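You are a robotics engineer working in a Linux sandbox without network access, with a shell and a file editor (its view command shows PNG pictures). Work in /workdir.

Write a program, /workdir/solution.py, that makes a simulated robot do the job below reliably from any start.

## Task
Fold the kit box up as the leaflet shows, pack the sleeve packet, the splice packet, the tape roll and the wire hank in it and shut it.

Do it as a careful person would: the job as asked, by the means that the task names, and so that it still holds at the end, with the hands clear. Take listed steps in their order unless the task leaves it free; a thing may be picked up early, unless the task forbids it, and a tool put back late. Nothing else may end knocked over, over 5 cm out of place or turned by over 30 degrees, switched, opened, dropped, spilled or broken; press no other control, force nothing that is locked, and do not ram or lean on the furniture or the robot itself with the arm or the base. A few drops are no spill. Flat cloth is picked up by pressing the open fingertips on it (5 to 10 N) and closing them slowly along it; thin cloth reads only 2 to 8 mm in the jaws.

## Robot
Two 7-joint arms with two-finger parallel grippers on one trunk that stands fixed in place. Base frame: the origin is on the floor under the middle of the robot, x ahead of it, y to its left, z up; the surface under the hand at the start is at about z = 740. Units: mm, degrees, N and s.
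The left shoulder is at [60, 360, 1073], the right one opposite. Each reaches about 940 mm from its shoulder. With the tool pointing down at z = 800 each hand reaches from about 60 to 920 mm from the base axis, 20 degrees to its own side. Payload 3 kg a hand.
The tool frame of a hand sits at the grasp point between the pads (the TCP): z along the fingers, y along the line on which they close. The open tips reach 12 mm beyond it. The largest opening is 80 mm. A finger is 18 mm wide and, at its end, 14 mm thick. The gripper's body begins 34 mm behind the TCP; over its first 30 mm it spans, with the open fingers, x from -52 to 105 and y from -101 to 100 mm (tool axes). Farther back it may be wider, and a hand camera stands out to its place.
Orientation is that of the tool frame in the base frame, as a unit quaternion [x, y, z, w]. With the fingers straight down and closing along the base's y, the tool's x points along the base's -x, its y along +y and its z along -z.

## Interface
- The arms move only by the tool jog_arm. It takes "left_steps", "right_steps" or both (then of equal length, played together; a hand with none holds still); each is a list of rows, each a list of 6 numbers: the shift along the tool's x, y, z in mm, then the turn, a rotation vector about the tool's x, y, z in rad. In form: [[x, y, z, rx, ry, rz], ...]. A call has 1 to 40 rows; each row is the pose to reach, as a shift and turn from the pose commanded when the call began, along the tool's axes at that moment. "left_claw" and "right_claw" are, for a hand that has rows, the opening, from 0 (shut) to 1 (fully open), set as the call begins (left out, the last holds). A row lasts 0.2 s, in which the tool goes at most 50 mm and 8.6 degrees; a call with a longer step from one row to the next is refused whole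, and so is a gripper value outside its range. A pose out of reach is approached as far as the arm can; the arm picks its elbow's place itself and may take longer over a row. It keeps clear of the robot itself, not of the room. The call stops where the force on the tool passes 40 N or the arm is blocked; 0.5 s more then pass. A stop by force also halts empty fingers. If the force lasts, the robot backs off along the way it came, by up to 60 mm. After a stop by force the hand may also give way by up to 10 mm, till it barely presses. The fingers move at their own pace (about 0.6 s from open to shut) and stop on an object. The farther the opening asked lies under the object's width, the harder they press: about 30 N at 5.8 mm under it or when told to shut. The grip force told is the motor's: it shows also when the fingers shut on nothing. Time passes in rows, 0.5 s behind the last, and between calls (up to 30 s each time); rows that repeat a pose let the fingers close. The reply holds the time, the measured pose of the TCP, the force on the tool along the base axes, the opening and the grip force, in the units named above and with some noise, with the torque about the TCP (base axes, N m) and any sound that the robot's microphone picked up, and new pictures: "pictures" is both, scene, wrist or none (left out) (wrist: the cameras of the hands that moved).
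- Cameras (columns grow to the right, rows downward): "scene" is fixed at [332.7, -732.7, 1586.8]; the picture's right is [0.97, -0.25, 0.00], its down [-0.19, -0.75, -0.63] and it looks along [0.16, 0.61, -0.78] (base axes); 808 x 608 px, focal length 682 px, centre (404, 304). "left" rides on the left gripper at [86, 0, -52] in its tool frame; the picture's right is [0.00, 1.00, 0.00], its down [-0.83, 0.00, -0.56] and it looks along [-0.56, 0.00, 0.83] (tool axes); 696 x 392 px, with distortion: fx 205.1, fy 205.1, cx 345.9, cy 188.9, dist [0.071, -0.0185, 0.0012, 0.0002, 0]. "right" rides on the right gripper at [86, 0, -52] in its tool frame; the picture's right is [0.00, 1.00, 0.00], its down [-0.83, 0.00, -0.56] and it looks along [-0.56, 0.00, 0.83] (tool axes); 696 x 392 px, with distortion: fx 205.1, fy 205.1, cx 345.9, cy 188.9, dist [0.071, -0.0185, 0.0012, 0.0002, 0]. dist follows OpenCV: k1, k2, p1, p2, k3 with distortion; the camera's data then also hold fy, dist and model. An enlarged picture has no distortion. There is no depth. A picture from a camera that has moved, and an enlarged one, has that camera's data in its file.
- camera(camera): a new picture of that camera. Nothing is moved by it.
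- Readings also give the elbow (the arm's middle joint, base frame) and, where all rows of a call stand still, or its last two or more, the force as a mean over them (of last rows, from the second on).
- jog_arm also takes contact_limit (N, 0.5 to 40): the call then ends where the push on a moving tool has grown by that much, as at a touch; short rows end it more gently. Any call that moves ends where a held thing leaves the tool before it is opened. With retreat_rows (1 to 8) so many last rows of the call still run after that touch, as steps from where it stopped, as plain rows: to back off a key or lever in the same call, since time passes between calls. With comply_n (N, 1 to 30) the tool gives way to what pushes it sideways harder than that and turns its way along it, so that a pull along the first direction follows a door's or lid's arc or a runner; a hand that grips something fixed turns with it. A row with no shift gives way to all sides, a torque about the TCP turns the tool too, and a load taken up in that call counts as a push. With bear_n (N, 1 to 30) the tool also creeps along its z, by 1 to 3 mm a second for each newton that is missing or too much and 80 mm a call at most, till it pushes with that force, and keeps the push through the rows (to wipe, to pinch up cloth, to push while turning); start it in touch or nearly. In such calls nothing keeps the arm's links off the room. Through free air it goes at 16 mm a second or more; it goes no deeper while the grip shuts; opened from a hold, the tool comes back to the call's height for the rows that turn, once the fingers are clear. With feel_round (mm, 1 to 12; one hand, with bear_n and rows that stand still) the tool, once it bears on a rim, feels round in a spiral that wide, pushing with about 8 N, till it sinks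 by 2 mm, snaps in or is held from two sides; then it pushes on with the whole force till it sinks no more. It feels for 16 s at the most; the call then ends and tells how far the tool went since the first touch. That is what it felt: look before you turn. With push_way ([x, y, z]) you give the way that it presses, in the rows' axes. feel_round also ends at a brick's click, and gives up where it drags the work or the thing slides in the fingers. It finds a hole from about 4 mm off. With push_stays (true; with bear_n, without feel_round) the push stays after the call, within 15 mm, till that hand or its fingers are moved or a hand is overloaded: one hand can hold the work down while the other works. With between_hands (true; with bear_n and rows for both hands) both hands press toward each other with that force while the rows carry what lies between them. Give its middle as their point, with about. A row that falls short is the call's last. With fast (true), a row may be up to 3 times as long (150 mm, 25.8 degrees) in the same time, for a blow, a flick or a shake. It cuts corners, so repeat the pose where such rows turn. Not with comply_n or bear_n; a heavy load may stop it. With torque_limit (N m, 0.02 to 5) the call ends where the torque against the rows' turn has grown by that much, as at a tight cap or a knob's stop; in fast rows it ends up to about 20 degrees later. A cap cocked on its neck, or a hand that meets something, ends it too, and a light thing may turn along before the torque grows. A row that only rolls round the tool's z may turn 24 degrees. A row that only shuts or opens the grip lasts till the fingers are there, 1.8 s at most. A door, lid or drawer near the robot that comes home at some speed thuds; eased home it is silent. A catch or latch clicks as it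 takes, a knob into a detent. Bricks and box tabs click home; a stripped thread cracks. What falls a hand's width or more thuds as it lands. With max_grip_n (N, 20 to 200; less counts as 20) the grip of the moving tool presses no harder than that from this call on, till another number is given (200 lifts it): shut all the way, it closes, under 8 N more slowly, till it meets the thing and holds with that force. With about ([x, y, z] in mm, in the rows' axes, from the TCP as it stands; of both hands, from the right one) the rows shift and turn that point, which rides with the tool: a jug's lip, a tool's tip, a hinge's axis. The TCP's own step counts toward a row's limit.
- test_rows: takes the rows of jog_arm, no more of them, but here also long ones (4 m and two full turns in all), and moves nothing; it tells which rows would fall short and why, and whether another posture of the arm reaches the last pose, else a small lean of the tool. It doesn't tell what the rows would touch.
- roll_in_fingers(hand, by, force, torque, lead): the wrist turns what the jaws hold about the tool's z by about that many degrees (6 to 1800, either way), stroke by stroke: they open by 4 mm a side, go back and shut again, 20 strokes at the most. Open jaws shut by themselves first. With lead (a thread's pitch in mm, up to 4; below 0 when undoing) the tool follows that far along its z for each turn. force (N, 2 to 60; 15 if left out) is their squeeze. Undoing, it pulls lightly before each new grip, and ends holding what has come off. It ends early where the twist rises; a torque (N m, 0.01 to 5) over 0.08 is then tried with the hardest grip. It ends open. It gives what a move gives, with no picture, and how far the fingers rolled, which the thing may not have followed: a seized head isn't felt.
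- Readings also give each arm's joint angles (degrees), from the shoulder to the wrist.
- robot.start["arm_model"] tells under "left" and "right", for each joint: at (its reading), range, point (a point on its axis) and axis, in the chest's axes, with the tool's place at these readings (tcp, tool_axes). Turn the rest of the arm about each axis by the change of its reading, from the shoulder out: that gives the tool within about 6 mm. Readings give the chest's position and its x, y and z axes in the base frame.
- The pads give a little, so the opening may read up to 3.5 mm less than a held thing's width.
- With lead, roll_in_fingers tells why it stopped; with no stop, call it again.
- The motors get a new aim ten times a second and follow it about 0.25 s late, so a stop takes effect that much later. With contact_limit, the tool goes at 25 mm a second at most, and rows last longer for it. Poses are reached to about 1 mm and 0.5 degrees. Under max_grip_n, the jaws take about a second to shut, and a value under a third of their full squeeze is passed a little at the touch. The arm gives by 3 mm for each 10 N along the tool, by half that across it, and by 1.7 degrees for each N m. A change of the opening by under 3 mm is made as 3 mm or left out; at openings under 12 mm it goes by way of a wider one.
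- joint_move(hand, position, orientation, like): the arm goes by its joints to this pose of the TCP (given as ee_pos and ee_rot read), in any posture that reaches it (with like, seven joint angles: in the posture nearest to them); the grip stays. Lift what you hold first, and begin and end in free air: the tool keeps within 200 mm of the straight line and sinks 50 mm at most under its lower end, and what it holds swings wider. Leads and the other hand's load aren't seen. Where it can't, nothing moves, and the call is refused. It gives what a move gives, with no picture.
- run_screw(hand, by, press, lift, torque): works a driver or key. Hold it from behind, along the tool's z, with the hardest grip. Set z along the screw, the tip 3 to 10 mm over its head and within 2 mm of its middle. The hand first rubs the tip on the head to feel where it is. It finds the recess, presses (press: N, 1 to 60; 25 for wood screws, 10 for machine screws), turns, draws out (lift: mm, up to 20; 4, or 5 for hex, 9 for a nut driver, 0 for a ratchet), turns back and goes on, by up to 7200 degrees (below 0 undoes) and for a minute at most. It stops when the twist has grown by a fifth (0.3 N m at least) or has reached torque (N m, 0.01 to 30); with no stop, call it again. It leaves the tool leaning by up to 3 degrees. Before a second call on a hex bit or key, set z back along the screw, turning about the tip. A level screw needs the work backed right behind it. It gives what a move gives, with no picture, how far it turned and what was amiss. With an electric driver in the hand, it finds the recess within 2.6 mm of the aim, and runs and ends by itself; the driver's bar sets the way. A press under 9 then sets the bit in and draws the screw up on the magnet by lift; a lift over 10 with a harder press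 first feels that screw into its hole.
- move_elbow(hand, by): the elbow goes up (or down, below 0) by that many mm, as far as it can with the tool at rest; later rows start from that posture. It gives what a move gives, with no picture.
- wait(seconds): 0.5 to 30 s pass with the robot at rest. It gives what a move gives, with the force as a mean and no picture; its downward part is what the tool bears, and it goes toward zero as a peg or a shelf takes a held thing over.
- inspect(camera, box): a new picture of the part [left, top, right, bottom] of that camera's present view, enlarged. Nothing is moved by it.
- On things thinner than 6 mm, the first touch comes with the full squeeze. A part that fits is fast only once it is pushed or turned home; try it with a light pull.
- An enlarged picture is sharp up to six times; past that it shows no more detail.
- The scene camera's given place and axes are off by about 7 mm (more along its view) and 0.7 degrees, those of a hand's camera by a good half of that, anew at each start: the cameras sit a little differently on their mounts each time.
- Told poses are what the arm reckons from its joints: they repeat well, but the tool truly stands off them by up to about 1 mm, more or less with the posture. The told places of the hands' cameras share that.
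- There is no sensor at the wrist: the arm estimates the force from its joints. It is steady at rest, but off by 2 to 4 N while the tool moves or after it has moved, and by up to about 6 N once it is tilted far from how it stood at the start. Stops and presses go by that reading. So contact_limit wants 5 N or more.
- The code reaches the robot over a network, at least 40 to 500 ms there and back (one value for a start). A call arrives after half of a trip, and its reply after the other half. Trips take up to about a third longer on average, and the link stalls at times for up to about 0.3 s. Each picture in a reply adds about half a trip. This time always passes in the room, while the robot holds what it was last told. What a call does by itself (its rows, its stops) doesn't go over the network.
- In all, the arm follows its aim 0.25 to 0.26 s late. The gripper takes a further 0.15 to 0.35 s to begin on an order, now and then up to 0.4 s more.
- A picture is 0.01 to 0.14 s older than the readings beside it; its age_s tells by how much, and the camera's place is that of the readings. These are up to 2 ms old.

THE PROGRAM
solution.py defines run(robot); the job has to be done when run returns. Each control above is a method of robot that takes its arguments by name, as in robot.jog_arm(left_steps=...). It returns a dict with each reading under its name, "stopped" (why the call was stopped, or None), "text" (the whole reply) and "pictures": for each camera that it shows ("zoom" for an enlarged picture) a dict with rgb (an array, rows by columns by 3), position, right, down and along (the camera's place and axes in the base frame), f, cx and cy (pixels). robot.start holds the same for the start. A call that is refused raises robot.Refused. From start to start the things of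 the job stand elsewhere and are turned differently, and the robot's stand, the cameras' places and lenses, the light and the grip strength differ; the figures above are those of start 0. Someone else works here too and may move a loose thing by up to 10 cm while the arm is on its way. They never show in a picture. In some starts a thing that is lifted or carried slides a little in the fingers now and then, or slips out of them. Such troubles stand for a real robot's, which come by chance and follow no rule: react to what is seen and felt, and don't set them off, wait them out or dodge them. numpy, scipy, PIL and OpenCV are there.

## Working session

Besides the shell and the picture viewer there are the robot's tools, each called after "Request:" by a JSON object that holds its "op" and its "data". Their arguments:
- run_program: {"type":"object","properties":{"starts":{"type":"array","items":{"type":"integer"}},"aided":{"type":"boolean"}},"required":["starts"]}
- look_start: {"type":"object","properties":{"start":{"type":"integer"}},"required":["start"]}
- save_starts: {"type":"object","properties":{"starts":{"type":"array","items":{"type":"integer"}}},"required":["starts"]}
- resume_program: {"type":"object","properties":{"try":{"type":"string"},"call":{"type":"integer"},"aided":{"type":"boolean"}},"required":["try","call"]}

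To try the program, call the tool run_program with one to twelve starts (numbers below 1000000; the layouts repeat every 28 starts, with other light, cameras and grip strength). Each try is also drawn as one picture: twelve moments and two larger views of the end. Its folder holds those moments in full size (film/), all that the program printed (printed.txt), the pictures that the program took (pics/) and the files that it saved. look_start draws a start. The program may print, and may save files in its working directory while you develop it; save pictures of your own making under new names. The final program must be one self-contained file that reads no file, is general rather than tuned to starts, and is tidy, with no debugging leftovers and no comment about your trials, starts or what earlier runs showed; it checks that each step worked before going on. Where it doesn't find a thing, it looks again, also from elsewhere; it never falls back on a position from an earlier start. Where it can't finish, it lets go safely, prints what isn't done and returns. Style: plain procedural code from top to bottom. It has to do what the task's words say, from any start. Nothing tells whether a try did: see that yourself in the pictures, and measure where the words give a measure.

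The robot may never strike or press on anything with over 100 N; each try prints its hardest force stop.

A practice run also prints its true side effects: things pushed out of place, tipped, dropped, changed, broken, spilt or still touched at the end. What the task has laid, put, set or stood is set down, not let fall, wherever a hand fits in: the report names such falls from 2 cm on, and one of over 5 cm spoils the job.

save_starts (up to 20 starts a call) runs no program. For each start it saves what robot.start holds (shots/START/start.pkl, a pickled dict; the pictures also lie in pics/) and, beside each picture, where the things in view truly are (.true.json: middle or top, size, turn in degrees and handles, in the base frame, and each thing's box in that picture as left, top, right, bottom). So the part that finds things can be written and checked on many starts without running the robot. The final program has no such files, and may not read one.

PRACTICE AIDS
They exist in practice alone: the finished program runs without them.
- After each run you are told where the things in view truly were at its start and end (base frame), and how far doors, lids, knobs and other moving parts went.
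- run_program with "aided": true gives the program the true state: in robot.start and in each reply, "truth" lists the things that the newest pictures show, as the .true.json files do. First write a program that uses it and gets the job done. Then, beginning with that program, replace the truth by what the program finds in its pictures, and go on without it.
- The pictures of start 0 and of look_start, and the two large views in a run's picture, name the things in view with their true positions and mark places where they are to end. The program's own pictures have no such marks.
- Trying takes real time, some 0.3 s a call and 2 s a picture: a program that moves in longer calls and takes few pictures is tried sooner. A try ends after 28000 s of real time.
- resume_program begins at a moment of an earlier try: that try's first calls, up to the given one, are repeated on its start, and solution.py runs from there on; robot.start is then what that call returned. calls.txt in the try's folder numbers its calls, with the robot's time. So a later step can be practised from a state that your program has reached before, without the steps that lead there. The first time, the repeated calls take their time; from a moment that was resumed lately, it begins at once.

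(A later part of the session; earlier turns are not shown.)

View /workdir/view/s.png

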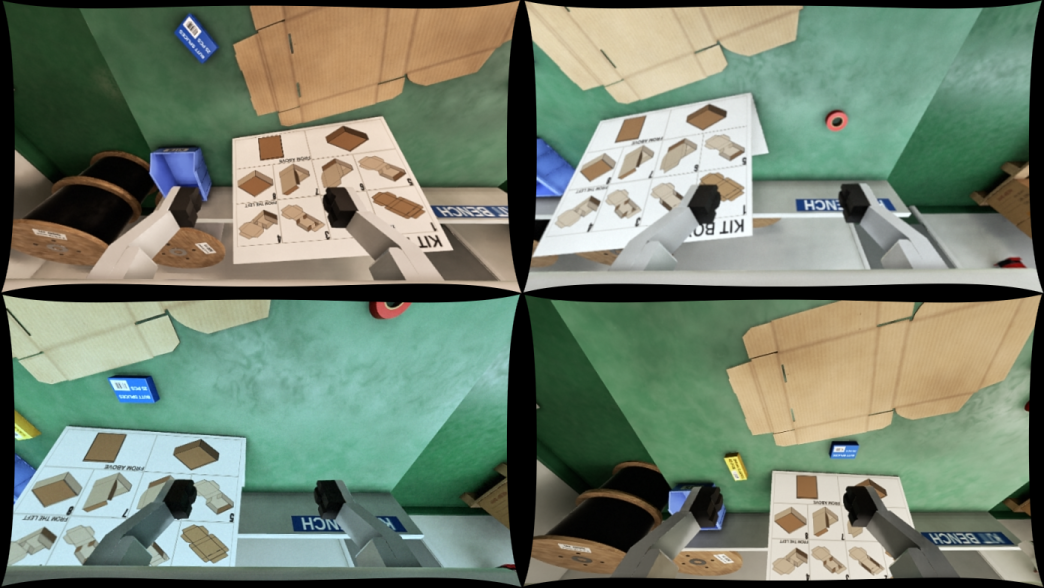

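```bash
cd /workdir && ls && wc -l src/*.py && cat src/00_base.py
```

```text
dev
pics
runs
shots
solution.py
src
src_052
start0
tools
view
  206 src/00_base.py
  362 src/10_see.py
  373 src/20_look.py
  244 src/30_tray.py
  175 src/40_lid.py
   39 src/50_pack.py
   90 src/60_shut.py
   18 src/90_run.py
 1507 total
"""Fold the kit box as the leaflet shows, pack the four things in it and shut it.

Most poses are given in the box frame: the origin lies on the table under the middle of the box's
floor, X points away from the robot, Y toward the lid and Z up. Where the lid lies to the robot's
right, that frame is a mirror image and the two hands swap their parts. Units: mm, degrees, N, s.
"""
import contextlib
import itertools
import re

import cv2
import numpy as np
from scipy.optimize import least_squares
from scipy.spatial.transform import Rotation

TABLE = 740.0
SIDES = ('left', 'right')
OUTWARD = {'left': 1, 'right': -1}
FRONT, BACK = 'front', 'back'            # the hand at the front wall and the hand at the lid
END = {FRONT: -1, BACK: 1}
NEAR, FAR = -1, 1
DOWN = np.diag([-1.0, 1.0, -1.0])        # fingers down, closing along y
AXES = dict(zip('xyz', np.eye(3)))
TIP = (0, 0, 12)
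FINGER = 14.5

state = {}


# ---------------------------------------------------------------- frames and poses

def rot(axis, degrees):
    return cv2.Rodrigues(AXES[axis] * np.radians(float(degrees)))[0]


def cos_sin(degrees):
    return np.cos(np.radians(degrees)), np.sin(np.radians(degrees))


def wrap(degrees, period=360):
    return (degrees + period / 2) % period - period / 2


def yaw_of(turn):
    return np.degrees(np.arctan2(-turn[0, 1], turn[1, 1]))


def side_of(hand):
    if hand in SIDES:
        return hand
    return 'left' if END[hand] * state['mirror'] > 0 else 'right'


def box_frame():
    x, y, yaw = state['model']['place']
    return np.array([x, y, TABLE]), rot('z', yaw) * [1, state['mirror'], 1]


def at(point, turn, offset=TIP):
    """The TCP's pose that puts a point of the tool on a point of the box frame."""
    origin, axes = box_frame()
    return origin + axes @ (np.array(point, float) - turn @ offset), axes @ turn * [1, state['mirror'], 1]


def across(hand, lean=0):
    """Fingers closing along X, the camera toward the hand's own end, leaning that way."""
    return rot('x', -END[hand] * lean) @ rot('z', -END[hand] * 90) @ DOWN


def along(lean=0):
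    """Fingers closing along Y, the hand leaning toward the lid's end."""
    return rot('x', -lean) @ DOWN


def raised(pose, by):
    return pose[0] + [0, 0, by], pose[1]


# ---------------------------------------------------------------- moving and feeling

def reading(hand, name):
    return np.array(state['reply'][f'{side_of(hand)}_{name}'], float)


def aim(hand):
    return state['aim'][side_of(hand)]


def sync(*hands):
    """Go on from where the hands are measured to be, which takes out the arms' standing error."""
    for hand in hands:
        state['aim'][side_of(hand)] = reading(hand, 'ee_pos'), Rotation.from_quat(reading(hand, 'ee_rot')).as_matrix()


def force(hand):
    return box_frame()[1].T @ reading(hand, 'wrist_force')


def where(hand, offset=TIP):
    """Where a point of the tool is measured to be, in the box frame."""
    origin, axes = box_frame()
    turn = Rotation.from_quat(reading(hand, 'ee_rot')).as_matrix() * [1, state['mirror'], 1]
    return axes.T @ (reading(hand, 'ee_pos') + turn @ offset - origin)


def row(start, pose):
    return np.r_[start[1].T @ (pose[0] - start[0]), Rotation.from_matrix(start[1].T @ pose[1]).as_rotvec()]


def in_rows(paths, mm, deg):
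    """Cut the hands' paths into equally many short steps."""
    poses = {side: [aim(side)] for side in paths}
    for i in range(max(map(len, paths.values()))):
        legs = {side: row(poses[side][-1], path[min(i, len(path) - 1)]) for side, path in paths.items()}
        need = max(max(np.linalg.norm(leg[:3]) / mm, np.degrees(np.linalg.norm(leg[3:])) / deg) for leg in legs.values())
        count = max(1, int(np.ceil(need - 1e-6)))
        for side, leg in legs.items():
            place, turn = poses[side][-1]
            for share in np.arange(1, count + 1) / count:
                poses[side].append((place + turn @ leg[:3] * share, turn @ Rotation.from_rotvec(leg[3:] * share).as_matrix()))
    return {side: path[1:] for side, path in poses.items()}


def move(paths, mm=40, deg=8, jaws=None, **options):
    """Take the hands through their poses. Tells whether a touch that was asked for ended the move."""
    todo = in_rows({side_of(hand): path for hand, path in paths.items()}, mm, deg)
    options.update({side_of(hand) + '_claw': float(width) / 80 for hand, width in (jaws or {}).items()})
    harmless = ['left the tool'] + [side + ' hand' for side in SIDES if side not in todo]
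    stops = 0
    while any(todo.values()):
        steps = {side + '_steps': [row(aim(side), pose).tolist() for pose in path[:40]] for side, path in todo.items()}
        reply = state['reply'] = state['robot'].jog_arm(**steps, **options)
        state['clicks'] += ' '.join(re.findall(r'heard:.*', reply['text'])).count('click')
        stopped = reply['stopped']
        if stopped:
            done = int((re.findall(r'row (\d+)', stopped) or [40])[0])
            rest = {side: todo[side][min(done, len(todo[side])) - 1:] if side in todo else [aim(side)] for side in SIDES}
            sync(*SIDES)
            stops += 1
            if stops < 4 and any(words in stopped for words in harmless):
                # A stop slackens both arms, so one that holds the box down leans on it again.
                todo = in_rows(rest, mm, deg)
                continue
            if 'contact_limit' in options:
                return True
            raise RuntimeError('a move was stopped: ' + stopped)
        for side, path in todo.items():
            state['aim'][side] = last = path[:40][-1]
            if any(key.startswith(side) and 'out of reach' in key for key in reply):
                sync(side)
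                if np.linalg.norm(aim(side)[0] - last[0]) > 20:
                    raise RuntimeError(f'the {side} arm does not reach its pose')
        todo = {side: path[40:] for side, path in todo.items()}
        if any(todo.values()):
            todo = in_rows(todo, mm, deg)
    return False


def still(hand, rows=2):
    return [aim(hand)] * rows


def lift(*hands, by=80, mm=40):
    move({hand: [raised(aim(hand), by)] for hand in hands}, mm=mm)


def wait(seconds):
    state['reply'] = state['robot'].wait(seconds=seconds)


def press(hand, x, y, turn, newtons, top=3):
    """Set the fingertips on the card and lean on it."""
    z = top + 9 * abs(turn[2, 0])
    sync(hand)
    move({hand: [at((x, y, z + 3.5), turn)] * 2}, mm=15)
    sync(hand)
    zero = force(hand)[2]
    z -= 0.2 * newtons
    for _ in range(5):
        move({hand: [at((x, y, z), turn)]}, mm=1)
        missing = newtons - (force(hand)[2] - zero)
        if missing < 2.5:
            return
        z -= min(4, 0.35 * missing)
    raise RuntimeError('the fingers found nothing to hold down')


def hold_down(hand, x, y, newtons, lean=14, jaws=80, top=3):
    move({hand: [at((x, y, top + 67), across(hand, lean))]}, jaws={hand: jaws})
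    press(hand, x, y, across(hand, lean), newtons, top)


def ease_off(hand):
    lift(hand, by=15, mm=5)
    lift(hand)


def pinch(hand, least, most, newtons=200):
    """Shut the jaws and make sure that they hold something of the right thickness."""
    move({hand: still(hand, 1)}, jaws={hand: 0}, max_grip_n=newtons)
    check_hold(hand, least, most)


def check_hold(hand, least, most):
    if not least < reading(hand, 'gripper_width') < most:
        raise RuntimeError(f'the {side_of(hand)} jaws do not hold what they should')
```

```bash
cd /workdir && cat src/10_see.py
```

```text
# ---------------------------------------------------------------- pictures

def view_of(side, picture):
    """A hand camera's picture without distortion, sorted into colours."""
    lens = np.array([[picture['f'], 0, picture['cx']], [0, picture.get('fy', picture['f']), picture['cy']], [0, 0, 1.0]])
    rgb = cv2.undistort(picture['rgb'].astype(np.float32), lens, np.array(picture.get('dist', np.zeros(5)), float))
    red, green, blue = cv2.split(cv2.GaussianBlur(rgb, (0, 0), 0.7) + 8)
    a, b = np.log(red / green), np.log(blue / green)
    table = (a < -0.07) & (b < 0.03)
    _, labels, stats, _ = cv2.connectedComponentsWithStats(table.astype(np.uint8))
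    return dict(side=side, lens=lens, position=np.array(picture['position'], float),
                axes=np.array([picture['right'], picture['down'], picture['along']], float).T,
                warm=rgb[..., 0] - rgb[..., 1], light=green, vivid=-a - b,
                table=table, bare=table & (stats[labels, cv2.CC_STAT_AREA] > 2000),
                card=(a > 0.05) & (b < -0.07) & (a + b > -0.4) & (a + b < 0.2) & (red > 35),
                white=(abs(a) < 0.1) & (abs(b) < 0.12) & (a - b < 0.15) & (green > 85),
                red=(a > 0.3) & (a + b > 0.25) & (red > 45),
                yellow=(a > -0.08) & (a + b < -0.5) & (red > 45),
                blue=(b > 0.2) & (b - a > 0.5) & (blue > 40))


def snapshot(hand):
    side = side_of(hand)
    return view_of(side, state['robot'].camera(camera=side)['pictures'][side])


def camera_of(view):
    """The camera's place and axes, corrected for how it sits on its mount."""
    mount = state['model'][view['side']]
    return view['position'] + view['axes'] @ mount[:3], view['axes'] @ cv2.Rodrigues(np.radians(mount[3:6]))[0]


def project(view, points):
    """Pixels of points of the base frame, and which of them lie before the camera."""
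    position, axes = camera_of(view)
    local = (points - position) @ axes
    return (local / np.maximum(local[..., 2:], 15) @ view['lens'].T)[..., :2], local[..., 2] > 15


def on_table(view, pixels, height):
    position, axes = camera_of(view)
    rays = np.c_[pixels, np.ones(len(pixels))] @ np.linalg.inv(view['lens']).T @ axes.T
    return position + rays * (TABLE + height - position[2]) / np.minimum(rays[:, 2:], -0.01)


def sample(image, pixels):
    return cv2.remap(image.astype(np.float32), pixels.astype(np.float32), None, cv2.INTER_LINEAR)


def grown(mask, size):
    return cv2.dilate(mask.astype(np.uint8), np.ones((size, size))) > 0


# ---------------------------------------------------------------- the box as a model

def both_sides(*corners):
    return list(corners) + [(-x, y) for x, y in reversed(corners)]


def panel(parent, hinge, axis, sense, corners):
    """A convex piece of the flat blank, with points and directions along its rim."""
    corners = np.c_[corners, np.zeros(len(corners))]
    rim, ways = [], []
    for start, end in zip(corners, np.roll(corners, -1, 0)):
        length = np.linalg.norm(end - start)
        count = int(length // 7)
        rim += [start + (end - start) * (i + 0.5) / count for i in range(count)]
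        ways += [(end - start) / length] * count
    return dict(parent=parent, hinge=np.array([*hinge, 1.5]), axis=axis, sense=sense,
                corners=corners, rim=np.array(rim), ways=np.array(ways))


def blank_panels():
    panels = {
        'floor': panel(None, (0, 0), 'x', 0, both_sides((91.5, -96.6), (91.5, 96.6))),
        'front wall': panel('floor', (0, -96.6), 'x', -1, both_sides((93, -149.6), (93, -96.6))),
        'wall top': panel('front wall', (0, -149.6), 'x', -1, both_sides((90, -156.3), (90, -149.6))),
        'inner wall': panel('wall top', (0, -156.3), 'x', -1, both_sides((86.5, -208.5), (89.4, -156.3))),
        'back wall': panel('floor', (0, 96.6), 'x', 1, both_sides((91.5, 96.6), (91.5, 149.5))),
        'lid': panel('back wall', (0, 149.5), 'x', 1, both_sides((87, 149.5), (87, 332.6))),
        'flap': panel('lid', (0, 332.6), 'x', 1, both_sides((82, 332.6), (70, 377)))}
    for s in (NEAR, FAR):
        outward = np.array([s, 1])
        wing = [(87, 156), (104, 162), (117, 177), (127, 195), (132, 207), (132, 307.5), (87, 326)]
        panels['wing', s] = panel('lid', (s * 87, 0), 'y', -s, outward * wing)
        panels['tab', s] = panel('inner wall', (0, 0), 'x', 0, outward * [(31, -208), (33, -211.5), (67, -211.5), (69, -208)])
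        panels['side', s] = panel('floor', (s * 91.5, 0), 'y', -s, outward * [(91.5, -93.2), (145, -93.2), (145, 93.2), (91.5, 93.2)])
        for e in END.values():
            ear = np.array([s, e]) * [(94.5, 93.2), (143.2, 93.2), (143.2, 134), (128, 153.2), (94.5, 153.2)]
            panels['ear', s, e] = panel(('side', s), (0, e * 93.2), 'x', e, ear)
    return panels


PANELS = blank_panels()


def fold(name):
    return state['model'][name][0]


def expect(folds):
    state['model'].update({name: np.array(degrees, float, ndmin=1) for name, degrees in folds.items()})


def panel_frames():
    """For each panel, the shift and turn that take it from the flat blank into the base frame."""
    frames = {None: box_frame()}
    for name, part in PANELS.items():
        shift, turn = frames[part['parent']]
        bend = rot(part['axis'], part['sense'] * fold(name))
        frames[name] = shift + turn @ (part['hinge'] - bend @ part['hinge']), turn @ bend
    return frames


def shadow(view, frames):
    """The pixels that the model covers."""
    covered = np.zeros(view['warm'].shape, np.uint8)
    for name, part in PANELS.items():
        shift, turn = frames[name]
        points = np.r_[part['corners'], part['rim']]
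        pixels, ahead = project(view, np.r_[points, points + [0, 0, 3]] @ turn.T + shift)
        if ahead.any():
            cv2.fillConvexPoly(covered, cv2.convexHull(np.round(pixels[ahead] * 8).astype(np.int32)), 1, shift=3)
    return covered


def overlap(views):
    """How many pixels under the model show card, and how many show the bare table."""
    frames = panel_frames()
    masks = [shadow(view, frames) > 0 for view in views]
    return [sum(np.count_nonzero(view[colour] & mask) for view, mask in zip(views, masks)) for colour in ('card', 'bare')]


def match_outline(view, reach):
    """Points of the model's outline, each with the pixel close by at which card gives way to table."""
    frames = panel_frames()
    covered = shadow(view, frames)
    found = []
    for index, (name, part) in enumerate(PANELS.items()):
        shift, turn = frames[name]
        rim = part['rim']
        middle = np.broadcast_to(part['corners'].mean(0), rim.shape)
        (under, over, further, inside), ahead = project(view, np.array([rim, rim + [0, 0, 3], rim + part['ways'], middle]) @ turn.T + shift)
        normal = (further - under)[:, ::-1] * [1, -1]
        normal *= np.sign((normal * (under - inside)).sum(1, keepdims=True)) / (np.linalg.norm(normal, axis=1, keepdims=True) + 1e-9)
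        upper = (normal * (over - under)).sum(1, keepdims=True) > 0
        found.append(np.c_[np.full(len(rim), index), rim + upper * [0, 0, 3], np.where(upper, over, under), normal][ahead.all(0)])
    found = np.vstack(found + [np.zeros(8)])
    found = found[sample(covered, found[:, None, 4:6] + np.array([[2.0], [4.0]]) * found[:, None, 6:]).max(1) < 0.5]
    if not len(found):
        return found
    offsets = np.arange(-reach - 2.5, reach + 2.6, 0.5)
    lines = found[:, None, 4:6] + offsets[:, None] * found[:, None, 6:]
    warm = sample(view['warm'], lines)
    step = (sample(view['card'], lines)[:, :-10] > 0.5) * (sample(view['table'], lines)[:, 10:] > 0.5) * (warm[:, 3:-7] - warm[:, 7:-3])
    best = step.argmax(1)
    ramp = np.take_along_axis(warm, best[:, None] + np.arange(11), 1)
    share = (ramp - ramp[:, -1:]) / np.maximum(ramp[:, :1] - ramp[:, -1:], 1)
    found[:, 4:6] += (offsets[best] + 0.5 * share.sum(1) - 0.25)[:, None] * found[:, 6:]
    return found[step.max(1) > 4]


def fit_box(views, free, reaches=(12, 6, 3, 3)):
    """Fit the free parts of the model (each with its likely error) to the outline in the views.

    Gives the number of outline points that agree with the result."""
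    model = state['model']
    start = np.concatenate([model[name] for name in free])
    spread = np.concatenate([np.broadcast_to(free[name], model[name].shape) for name in free]).astype(float)
    cuts = np.cumsum([len(model[name]) for name in free])[:-1]

    def misfit(change, matches):
        model.update(zip(free, np.split(start + change * spread, cuts)))
        frames = panel_frames()
        shifts, turns = (np.array([frames[name][i] for name in PANELS]) for i in (0, 1))
        errors = [0.5 * change]
        for view, found in zip(views, matches):
            part = found[:, 0].astype(int)
            pixels = project(view, np.einsum('nij,nj->ni', turns[part], found[:, 1:4]) + shifts[part])[0]
            errors.append(((pixels - found[:, 4:6]) * found[:, 6:]).sum(1) + model[view['side']][6])
        return np.concatenate(errors)

    change = np.zeros(len(start))
    for reach in reaches:
        matches = [match_outline(view, reach) for view in views]
        change = least_squares(misfit, change, args=(matches,), bounds=(-3, 3), loss='cauchy', f_scale=reach / 4, max_nfev=12).x
        errors = misfit(change, matches)[len(start):]
    return int((abs(errors) < 1).sum())


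def contrast(views, name):
    """How much darker an upright panel is just inside its rim than just outside."""
    part = PANELS[name]
    shift, turn = panel_frames()[name]
    inward = (part['corners'].mean(0) - part['rim']) / 10
    points = (np.array([part['rim'] - inward, part['rim'] + inward]) + [0, 0, 1.5]) @ turn.T + shift
    return sum(np.subtract(*np.log1p(sample(view['light'], project(view, points)[0]))).clip(-0.5, 0.5).sum() for view in views)


def scan(choices, score):
    """Of all combinations of the given values, keep the one for which the model scores best."""
    combinations = [dict(zip(choices, values)) for values in itertools.product(*choices.values())]
    scores = []
    for combination in combinations:
        expect(combination)
        scores.append(score())
    expect(combinations[int(np.argmax(scores))])


# ---------------------------------------------------------------- the table from above

CELL = 5.0
PLAN = np.stack(np.meshgrid(np.arange(100, 1150, CELL), np.arange(-850, 850, CELL), indexing='ij'), -1)


def from_above(views, colour):
    """For each spot of the table, the share of the views that show this colour there."""
    points = np.dstack([PLAN, np.full(PLAN.shape[:2], TABLE)])
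    votes, voters = 0, 0.02
    for view in views:
        pixels, ahead = project(view, points)
        rays = view['position'] - points
        weight = ahead * (rays[..., 2] / np.linalg.norm(rays, axis=2)) ** 2
        votes += weight * sample(view[colour], pixels)
        voters += weight * sample(view['table'] | view['card'] | view['white'] | view['blue'], pixels)
    return (votes / voters).astype(np.float32)


def stencil(polygons, turn, size):
    image = np.zeros((2 * size + 1, 2 * size + 1), np.float32)
    for corners in polygons:
        cells = (np.array(corners)[:, :2] @ turn[:2, :2].T / CELL + size)[:, ::-1]
        cv2.fillConvexPoly(image, np.round(cells * 8).astype(np.int32), 1, shift=3)
    return image


def best_spot(evidence, pattern):
    scores = cv2.filter2D(evidence, -1, pattern, borderType=cv2.BORDER_CONSTANT) / abs(pattern).sum()
    cell = np.unravel_index(scores.argmax(), scores.shape)
    return float(scores[cell]), *PLAN[cell]


def find_blank(views):
    """Search the whole table for the flat blank."""
    evidence = from_above(views, 'card') - from_above(views, 'table')
    spots = []
    for yaw in range(-90, 270, 4):
        shape = stencil([part['corners'] for part in PANELS.values()], rot('z', yaw), 84)
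        spots.append((*best_spot(evidence, 2 * shape - cv2.dilate(shape, np.ones((9, 9)))), yaw))
    score, x, y, yaw = max(spots)
    state['mirror'] = 1 if yaw < 90 else -1
    state['model']['place'] = np.array([x, y, wrap(yaw, 180)])
    return score > 0.5 and fit_box(views, {'place': (20, 20, 5)}, (12, 8, 8)) > 30


def find_leaflet(views):
    """The middle and the turn of the line on which the leaflet stands."""
    evidence = from_above(views, 'white') - from_above(views, 'table') - from_above(views, 'card')
    spots = []
    for yaw in range(-40, 41):
        sheet = stencil([[(3, -207), (18, -207), (18, 207), (3, 207)]], rot('z', yaw), 56)
        around = stencil([[(-18, -245), (18, -245), (18, 245), (-18, 245)]], rot('z', yaw), 56)
        spots.append((*best_spot(evidence * (PLAN[..., 0] > state['edge'] + 100), 2 * sheet - around), yaw))
    score, *state['leaflet'] = max(spots)
    return score > 0.4


def find_edge(views):
    """Where the bright strip on the table's near edge lies, and where it ends."""
    white = from_above(views, 'white')
    ridge = (white - np.maximum(np.roll(white, 5, 0), np.roll(white, -5, 0))) * (PLAN[..., 0] < state['model']['place'][0] - 40)
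    scores = ridge[:, abs(PLAN[0, :, 1]) < 500].mean(1)
    best = scores.argmax()
    if scores[best] < 0.12:
        return False
    ys = PLAN[0, ridge[max(best - 2, 0):best + 3].max(0) > 0.1, 1]
    state.update(edge=PLAN[best, 0, 0], ends=(ys.min(), ys.max()))
    return True


def find_bin(views):
    """For each spot of the table, how far off the nearest large blue thing is."""
    blue = cv2.morphologyEx((from_above(views, 'blue') > 0.5).astype(np.uint8), cv2.MORPH_OPEN, np.ones((17, 17)))
    state['bin'] = np.minimum(cv2.distanceTransform(1 - blue, cv2.DIST_L2, 5), 200) * CELL


# ---------------------------------------------------------------- the things to pack

def solid(length, width, low, high, rounded=False):
    if rounded:
        turns = np.radians(np.arange(7.5, 360, 15))
        plan = np.c_[np.sign(np.cos(turns)) * (length - width) + width * np.cos(turns), width * np.sin(turns)] / 2
    else:
        plan = np.array(both_sides((length, -width), (length, width))) / 2
    return np.array([(x, y, z) for x, y in plan for z in (low, high)])


# In the order of packing. Each lies lengthwise along X at its spot, which leaves the fingers room.
THINGS = {
    'tape roll': dict(colour='red', length=54, width=54, spot=(49, 14), shape=solid(54, 54, 0, 19, True)),
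    'splice packet': dict(colour='blue', length=70, width=48, spot=(-42, 14), shape=solid(70, 48, 0, 21)),
    'sleeve packet': dict(colour='yellow', length=100, width=40, spot=(10, -37), shape=solid(100, 40, 0, 20)),
    'wire hank': dict(colour='wire', length=108, width=40, spot=(10, 67),
                      shape=np.r_[solid(108, 34, 3, 17, True), solid(22, 40, 2, 19)])}
BEARINGS = np.array(cos_sin(np.arange(0, 360, 15)))


def patches(view, colour):
    """The outlines of the patches of one colour that lie on the table or on the card."""
    if colour == 'wire':
        seen = view['table'] & (view['vivid'] > np.percentile(np.r_[view['vivid'][view['table']], 0], 40) + 0.38)
        masks = [seen | view['white'] & grown(seen, 41)]
    else:
        # A highlight bleaches the colour, so whatever is neither table nor box is tried as well.
        seen = view[colour]
        masks = [seen, seen | ~view['table'] & (view['light'] > 70) & ~grown(shadow(view, panel_frames()), 9)]
    for mask in masks:
        _, labels, stats, _ = cv2.connectedComponentsWithStats(grown(mask, 4).astype(np.uint8))
        for label in np.flatnonzero(stats[1:, cv2.CC_STAT_AREA] > 120) + 1:
            patch = labels == label
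            banded = colour != 'wire' or 0.04 < view['white'][patch].mean() < 0.6
            if banded and seen[patch].mean() > 0.03 and (view['table'] | view['card'])[grown(patch, 9) & ~patch].mean() > 0.5:
                yield cv2.convexHull(np.argwhere(patch & mask)[:, ::-1].astype(np.float32))[:, 0]


def sightings(view, name):
    """Each place (x, y, turn) where the thing's shape fits a patch of its colour, after the misfit in mm."""
    thing = THINGS[name]
    for outline in patches(view, thing['colour']):
        (x, y), (length, width), yaw = cv2.minAreaRect(on_table(view, outline, 12)[:, :2].astype(np.float32))
        if not (state['edge'] - 20 < x < state['edge'] + 650 and abs(y) < 800 and 0.6 < max(length, width) / thing['length'] < 2):
            continue

        def misfit(place):
            pixels = project(view, thing['shape'] @ rot('z', place[2]).T + [place[0], place[1], TABLE + ground(place)])[0]
            return (pixels @ BEARINGS).max(0) - (outline @ BEARINGS).max(0)

        fit = min((least_squares(misfit, [x, y, start], max_nfev=20) for start in (yaw, yaw + 90)), key=lambda f: f.cost)
        distance = np.linalg.norm(view['position'] - [x, y, TABLE])
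        error = np.sqrt(np.mean(fit.fun ** 2)) * distance / view['lens'][0, 0]
        if error < 3 + distance / 200:
            yield error + distance / 150, fit.x


def find_thing(views, name):
    found = [sighting for view in views for sighting in sightings(view, name)]
    if found:
        state['things'][name] = min(found, key=lambda sighting: sighting[0])[1]
    return bool(found)


def local(points, place):
    """Points of the base frame as seen from a place (x, y, turn) on the table."""
    return (points - [place[0], place[1], TABLE]) @ rot('z', place[2])


def ground(place):
    """The height of what a thing at this place lies on: the table or the card."""
    x, y, _ = local(np.array([place[0], place[1], TABLE]), state['model']['place'])
    return 3 if abs(x) < 92 and -97 < y * state['mirror'] < 333 else 0
```

```bash
cd /workdir && cat src/20_look.py
```

```text
# ---------------------------------------------------------------- looking

def posed(x, y, height, yaw=0):
    """A pose of the base frame with the fingertips that high over the table."""
    return np.array([x, y, TABLE + height + 12]), rot('z', yaw) @ DOWN


def overview(turn):
    """Pictures of the whole table, from other places at each turn."""
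    views = []
    for x, y, height, yaw in ((375 + 50 * turn, 270 - 30 * turn, 350, 0), (560 - 40 * turn, 460, 320, 80)):
        move({'left': [posed(x, y, height, -yaw)] * 2, 'right': [posed(x, -y, height, yaw)] * 2}, jaws={'left': 80, 'right': 80})
        views += [snapshot(side) for side in SIDES]
    return views


def survey():
    """Find the blank, the table's edge, the leaflet, the bin and the things."""
    for turn in range(3):
        views = overview(turn)
        if find_blank(views) and find_edge(views) and find_leaflet(views):
            find_bin(views)
            for name in THINGS:
                find_thing(views, name)
            if len(state['things']) == len(THINGS) or turn == 2:
                return
    raise RuntimeError('the blank, the table or the leaflet was not found')


LOW = {FRONT: (-130, 150), BACK: (190, 150)}
HIGH = {FRONT: (-170, 300), BACK: (300, 300)}


def look(*scans, spots=LOW):
    """Measure where the box lies and how far the folds named in the scans stand.

    A hand that has no spot to look from is holding the box in its place."""
    def cover():
        return np.subtract(*overlap(views))

    model = state['model']
    free = {'place': (20, 20, 5) if len(spots) > 1 else (2, 1, 0.5), **{name: 2.5 for choices in scans for name in choices}}
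    before = {name: model[name] for name in free}
    for again in range(3):
        move({hand: [at((0, y, height + 30 * again), across(hand))] * 2 for hand, (y, height) in spots.items()}, jaws=dict.fromkeys(spots, 80))
        sync(*spots)
        views = [snapshot(hand) for hand in spots]
        for step in (30, 10) if again and len(spots) > 1 else ():
            scan({'place': [model['place'] + np.multiply(shift, (step, step, step / 3))
                            for shift in itertools.product(range(-3, 4), range(-3, 4), range(-2, 3))]}, cover)
        for reaches in ((30, 16, 8), (8, 4, 3)):
            for choices in scans:
                scan(choices, cover)
            agree = fit_box(views, free, reaches)
        card, table = overlap(views)
        if agree > 25 * len(views) and table < 0.04 * card:
            return views
        expect(before)
    raise RuntimeError('the box does not look as it should')


def spread_elbow(side):
    """Bring an arm into a plain posture with its elbow a little outward, clear of the other arm."""
    (x, y, _), turn = aim(side)
    inward = np.degrees(np.arctan2(360 - OUTWARD[side] * y, x - 60))
    if abs(reading(side, 'joint angles')[2] - 30) > 8:
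        with contextlib.suppress(state['robot'].Refused):
            state['reply'] = state['robot'].joint_move(
                hand=side, position=reading(side, 'ee_pos').tolist(), orientation=reading(side, 'ee_rot').tolist(),
                like=[float(inward - 35), 0, 35, 135, 0, 50, float(inward + OUTWARD[side] * yaw_of(turn))])
            sync(side)


def spread_elbows():
    move({hand: [at((0, y, height), across(hand))] for hand, (y, height) in HIGH.items()})
    for side in SIDES:
        spread_elbow(side)


def calibrate():
    """Learn how the hands' cameras sit on their mounts, from the flat blank seen with the hands turned."""
    views = []
    for x, apart, height, yaw in ((-50, 150, 110, -40), (-20, 140, 210, 0), (0, 130, 130, 85)):
        move({hand: [at((x, 70 + e * apart, height), rot('z', -e * yaw) @ DOWN)] * 3 for hand, e in END.items()}, jaws={FRONT: 80, BACK: 80})
        views += [snapshot(hand) for hand in END]
    mount = (5, 5, 6, 0.5, 0.5, 0.5, 0.2)
    fit_box(views, {'place': (20, 20, 5), 'left': mount, 'right': mount}, (16, 8, 4, 3))
    if min(len(match_outline(view, 1)) for view in views) < 40:
        raise RuntimeError('the pictures of the blank do not agree')


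# ---------------------------------------------------------------- picking and placing

def hand_points(opening):
    """Corners of the fingers, the gripper's body, its camera and the wrist, in the tool frame."""
    blocks = [((-9, 9), (opening / 2, opening / 2 + FINGER), (0, 12)), ((-9, 9), (-opening / 2, -opening / 2 - FINGER), (0, 12)),
              ((-25, 25), (-101, -50, 0, 50, 101), (-34, -105)), ((70, 108), (-15, 15), (-37, -75)),
              ((-52,), (-15, 15), (-42, -80)), ((-40, 40), (-88, 45), (-110, -145)), ((-65, 65), (-65, 65), (-170, -290))]
    return np.array([(x, y, z) for xs, ys, zs in blocks for x in xs for y in ys for z in zs], float)


def is_free(points, name):
    """Whether these points keep off the leaflet, the bin, the box and the other things."""
    x, y, z = local(points, state['leaflet']).T
    hits = (abs(y) < 225) & (z < 280) & (x > 0.7 * z - 15)
    hits |= (sample(state['bin'], ((points[:, :2] - PLAN[0, 0]) / CELL).clip(0, np.array(PLAN.shape[:2]) - 1)[None, :, ::-1])[0] < 15) & (z < 150)
    if fold('front wall') > 45:
        x, y, z = local(points, state['model']['place']).T
        y = y * state['mirror']
        between_walls = (abs(x) < 83) & ((y > -85) & (y < 89) | (y > 103) & (y < 325))
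        hits |= (abs(x) < 100) & (y > -105) & (y < 365) & (z < 57) & ~between_walls
    for other, place in state['things'].items():
        x, y, z = local(points, place).T
        hits |= (other != name) & (abs(x) < THINGS[other]['length'] / 2 + 5) & (abs(y) < THINGS[other]['width'] / 2 + 5) & (z < 26)
    return not hits.any()


def can_reach(side, pose):
    out = pose[0] - 210 * pose[1][:, 2] - [60, 360 * OUTWARD[side], 1073]
    flat = out - pose[1][:, 2] * (out @ pose[1][:, 2])
    twist = OUTWARD[side] * (yaw_of(pose[1]) - np.degrees(np.arctan2(out[1], out[0])))
    return 215 < np.linalg.norm(out - 88 * flat / np.linalg.norm(flat)) < 703 and -185 < twist < 105


def backed_off(pose, by):
    return pose[0] - by * pose[1][:, 2], pose[1]


def grasp_at(name, place, half, skew, nod, roll, shift):
    """The pose and the opening for one way to take a thing."""
    thing = THINGS[name]
    opening = min(80, (thing['width'] + 18 * abs(cos_sin(skew)[1])) / cos_sin(skew)[0] + 20)
    height = max(9, 2 + (opening / 2 + FINGER) * abs(cos_sin(roll)[1]) + 9 * abs(cos_sin(nod)[1]))
    turn = rot('z', place[2] + half + skew) @ rot('y', nod) @ rot('x', roll) @ DOWN
    point = rot('z', place[2]) @ [shift, 0, 0] + [place[0], place[1], TABLE + ground(place) + height]
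    return (point - turn @ TIP, turn), opening


def choose_grasp(name, side, place, plain_only=False):
    """The plainest way to take a thing that the arm reaches and for which there is room."""
    thing = THINGS[name]
    is_round = thing['length'] == thing['width']
    ways = [(half, skew, nod, roll, shift)
            for half in (np.arange(0, 360, 20) - place[2] if is_round else (0, 180))
            for skew in ((0,) if is_round else (0, -12, 12, -25, 25, -38, 38))
            for nod in (0, -10, 10, -20, 20, -30, 30) for roll in (0, -10, 10)
            for shift in ((0, -25, 25) if thing['colour'] == 'yellow' else (0,))]
    ways.sort(key=lambda way: np.abs(way[1:]) @ [1, 0.8, 2, 0.5] + abs(wrap(place[2] + way[0])) / 30)
    for way in ways:
        if plain_only and any(way[1:]):
            break
        pose, opening = grasp_at(name, place, *way)
        points = np.vstack([hand_points(opening) @ pose[1].T + backed_off(pose, by)[0] for by in (0, 75)])
        if can_reach(side, pose) and points[:, 2].min() > TABLE + 1 and is_free(points, name):
            return way
    return None


def travel(side, pose, height, **options):
    """Go to a pose at this height, passing in front of the leaflet."""
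    lane = state['leaflet'][0] - 210 * abs(cos_sin(state['leaflet'][2])[1]) - 90
    stops = [(np.array([min(p[0], lane), p[1], TABLE + height + 12]), turn) for p, turn in (aim(side), pose)]
    beside = pose[0][1] - state['leaflet'][1], aim(side)[0][1] - state['leaflet'][1]
    if min(beside) > 340 or max(beside) < -340:
        stops = [(np.array([p[0], p[1], TABLE + height + 12]), turn) for p, turn in (aim(side), pose)]
    halfway = (stops[0][0] + stops[1][0]) / 2, rot('z', np.mean([yaw_of(turn) for _, turn in stops])) @ DOWN
    move({side: [stops[0], halfway, stops[1], pose, pose]}, **options)


def stand_by(side):
    travel(side, posed(420, 400 * OUTWARD[side], 250), 250, jaws={side: 80})
    spread_elbow(side)


def pick(name):
    """Take a thing up after a close look. Gives the hand, and whether it holds the thing squarely."""
    misses = 0
    for _ in range(8):
        if name not in state['things']:
            if misses > 2:
                break
            find_thing(overview(misses), name)
            misses += 1
            continue
        place = state['things'][name]
        side = 'left' if place[1] > state['model']['place'][1] else 'right'
        way = choose_grasp(name, side, place)
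        if way is None:
            raise RuntimeError(f'there is no room to take the {name}')
        over = backed_off(grasp_at(name, place, *way)[0], 75)
        if np.linalg.norm(over[0] - aim(side)[0]) > 60:
            travel(side, over, 130, jaws={side: 80})
        else:
            move({side: [over] * 2}, jaws={side: 80})
        sync(side)
        if not find_thing([snapshot(side)], name):
            del state['things'][name]
            continue
        seen = state['things'][name]
        seen[2] = place[2] + wrap(seen[2] - place[2], 180) * (THINGS[name]['length'] != THINGS[name]['width'])
        if np.abs(seen - place).max() > 6:
            continue
        pose, opening = grasp_at(name, seen, *way)
        move({side: [backed_off(pose, 28)]}, mm=15, jaws={side: opening})
        if not move({side: [pose]}, mm=5, contact_limit=10):
            move({side: still(side, 1)}, jaws={side: 0}, max_grip_n=20)
            if holds(side, name):
                state['load'] = side
                lift(side, by=30, mm=10)
                return side, not any(way[2:4])
        move({side: still(side) + [backed_off(pose, 75)]}, mm=20, jaws={side: opening})
    raise RuntimeError(f'the {name} was not found or not gripped')


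def holds(side, name):
    return -9 < reading(side, 'gripper_width') - THINGS[name]['width'] < 5


def set_down(side, name, pose):
    """Lower a held thing until it stands."""
    if not holds(side, name):
        state['load'] = None
        raise RuntimeError(f'the {name} has slipped out of the jaws')
    move({side: [raised(pose, -1)]}, mm=5, contact_limit=7)
    if aim(side)[0][2] > pose[0][2] + 24:
        raise RuntimeError(f'the {name} met something on its way down')


def release(side):
    move({side: still(side, 3) + [raised(aim(side), 70)]}, mm=14, jaws={side: min(80, reading(side, 'gripper_width') + 8)})
    state['load'] = None


def in_the_way(points, target):
    """Whether any of the points lies where the blank passes or the fingers work."""
    start = state['model']['place']
    for share in np.linspace(0, 1, 9):
        x, y, _ = (local(points, start + share * (target - start)) * [1, state['mirror'], 1]).T
        if ((abs(x) < 145) & (y > -160) & (y < 330) | (abs(x) < 90) & (y > -248) & (y < 413)).any():
            return True
    return bool(((abs(x) < 185) & (abs(y) < 110) | (abs(x) < 155) & (y > -235) & (y < 400) | (abs(x) < 40) & (y > -325) & (y < 500)).any())


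def put_aside(side, name, target):
    """Set the held thing down at the nearest free spot that is easy to reach."""
    sign = OUTWARD[side]
    spots = [np.array([x, sign * y, 0.0]) for x in np.arange(75, 420, 20) + state['edge'] for y in range(200, 640, 20)
             if state['ends'][0] + 90 < sign * y < state['ends'][1] - 90 and 340 < x < 780]
    for spot in sorted(spots, key=lambda spot: np.linalg.norm(spot[:2] - aim(side)[0][:2])):
        room = np.array([(x, y, 10) for x in np.linspace(-70, 70, 8) for y in np.linspace(-50, 50, 6)]) + [spot[0], spot[1], TABLE]
        if not in_the_way(room, target) and is_free(room, name) and choose_grasp(name, side, spot, True):
            pose = posed(spot[0], spot[1], 9)
            travel(side, raised(pose, 30), 85 if fold('front wall') > 45 else 45, mm=30)
            set_down(side, name, pose)
            release(side)
            state['things'][name] = spot
            return
    raise RuntimeError(f'there is no free spot for the {name}')


# ---------------------------------------------------------------- trying again and letting go

def free_hand(side):
    """Set down what the hand carries, open it, draw it back and unwind its wrist."""
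    if state['load'] == side and reading(side, 'gripper_width') > 8:
        state['load'] = None
        move({side: [raised(aim(side), TABLE + 20 - aim(side)[0][2])]}, mm=5, contact_limit=7)
    place, turn = backed_off(aim(side), np.clip(TABLE + 150 - aim(side)[0][2], 30, 110))
    roll, outward = reading(side, 'joint angles')[6], OUTWARD[side]
    unwound = place + [0, 30 * outward, 0], turn @ rot('z', (roll - np.clip(roll, -150, 60)) * outward)
    move({side: still(side, 4) + [(place, turn), unwound]}, mm=15, jaws={side: min(80, reading(side, 'gripper_width') + 20)})


def let_go():
    """Free the working hand and then the one that holds the box; one that is hemmed in has another turn."""
    wait(0.5)
    waiting = sorted(SIDES, key=lambda side: reading(side, 'wrist_force')[2])
    for side in waiting * 3:
        if side in waiting:
            with contextlib.suppress(RuntimeError, state['robot'].Refused):
                free_hand(side)
                waiting.remove(side)
    state['load'] = None
    sync(*SIDES)


def attempt(action, *arguments):
    """Do an action; if it goes wrong, free the hands so that the next look can tell what is left to do."""
    try:
        action(*arguments)
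        return True
    except (RuntimeError, state['robot'].Refused):
        let_go()
        return False


def fold_until(name, least, action):
    """Repeat an action on a panel until a look shows that it stays folded at least this far."""
    for again in range(5):
        if fold(name) >= least - again:
            return
        if again < 4:
            attempt(action, *name[1:], again)
            views = look({name: range(120, -1, -5)})
            if name[0] == 'ear' and fold(name) > 40:
                scan({name: range(40, 120)}, lambda: contrast(views, name))
    raise RuntimeError(f'one {name[0]} does not stay folded')


# ---------------------------------------------------------------- laying the blank out

def work_place():
    """Where the blank lies square, on the table and with room for the hands before the leaflet."""
    y = -80 * state['mirror']
    lx, ly, turn = state['leaflet']
    foot = min(lx - np.tan(np.radians(turn)) * np.clip(y + dy * state['mirror'] - ly, -210, 210) for dy in (-90, 110))
    nearest, farthest = state['edge'] + 140, foot - 195
    return np.array([min(max(530, nearest + 15), max(farthest - 15, (nearest + farthest) / 2)), y, 0.0])


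def shift_thing(name, target):
    side, _ = pick(name)
    put_aside(side, name, target)
    stand_by(side)


def carry_blank(target):
    """Clamp the blank lightly by its two ends between the hands and slide it to the target."""
    def ends(*steps):
        return {hand: [at((0, y + END[hand] * gap, z), across(hand)) for gap, z in steps] for hand, y in ((FRONT, -220.5), (BACK, 386))}

    move(ends((-40, 200), (14, 50)), jaws={FRONT: 80, BACK: 80})
    move(ends((14, 7), (14, 7)), mm=20)
    sync(FRONT, BACK)
    move(ends((11, 0.8)), mm=1.5)
    zero = force(BACK)[1] - force(FRONT)[1]
    for gap in (-1.5, -3, -4.5):
        move(ends((gap, 0.8)), mm=3)
        if force(BACK)[1] - force(FRONT)[1] - zero > 7:
            break
    move(ends((gap, 4)), mm=2)
    start, paths = state['model']['place'], {FRONT: [], BACK: []}
    for share in np.linspace(0.1, 1, 10):
        expect({'place': start + share * (target - start)})
        for hand, poses in ends((gap, 4)).items():
            paths[hand] += poses
    move(paths, mm=10, deg=3)
    move(ends((12, 4), (14, 50)), mm=8)


def lay_out():
    survey()
    target = work_place()
    for _ in range(12):
        for name, place in list(state['things'].items()):
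            if in_the_way(THINGS[name]['shape'] @ rot('z', place[2]).T + [place[0], place[1], TABLE], target):
                attempt(shift_thing, name, target)
                break
        else:
            if (abs(state['model']['place'] - target) > (8, 20, 2.5)).any():
                attempt(carry_blank, target)
            elif attempt(calibrate):
                return
        move({side: [posed(target[0] - 60, target[1] + 80 * state['mirror'] + dy, 300)] * 2
              for side, dy in zip(SIDES, (230, -230))}, jaws={'left': 80, 'right': 80})
        views = [snapshot(side) for side in SIDES]
        if not find_blank(views):
            survey()
        for name in THINGS:
            find_thing(views, name)
    raise RuntimeError('the blank could not be laid square and clear')
```

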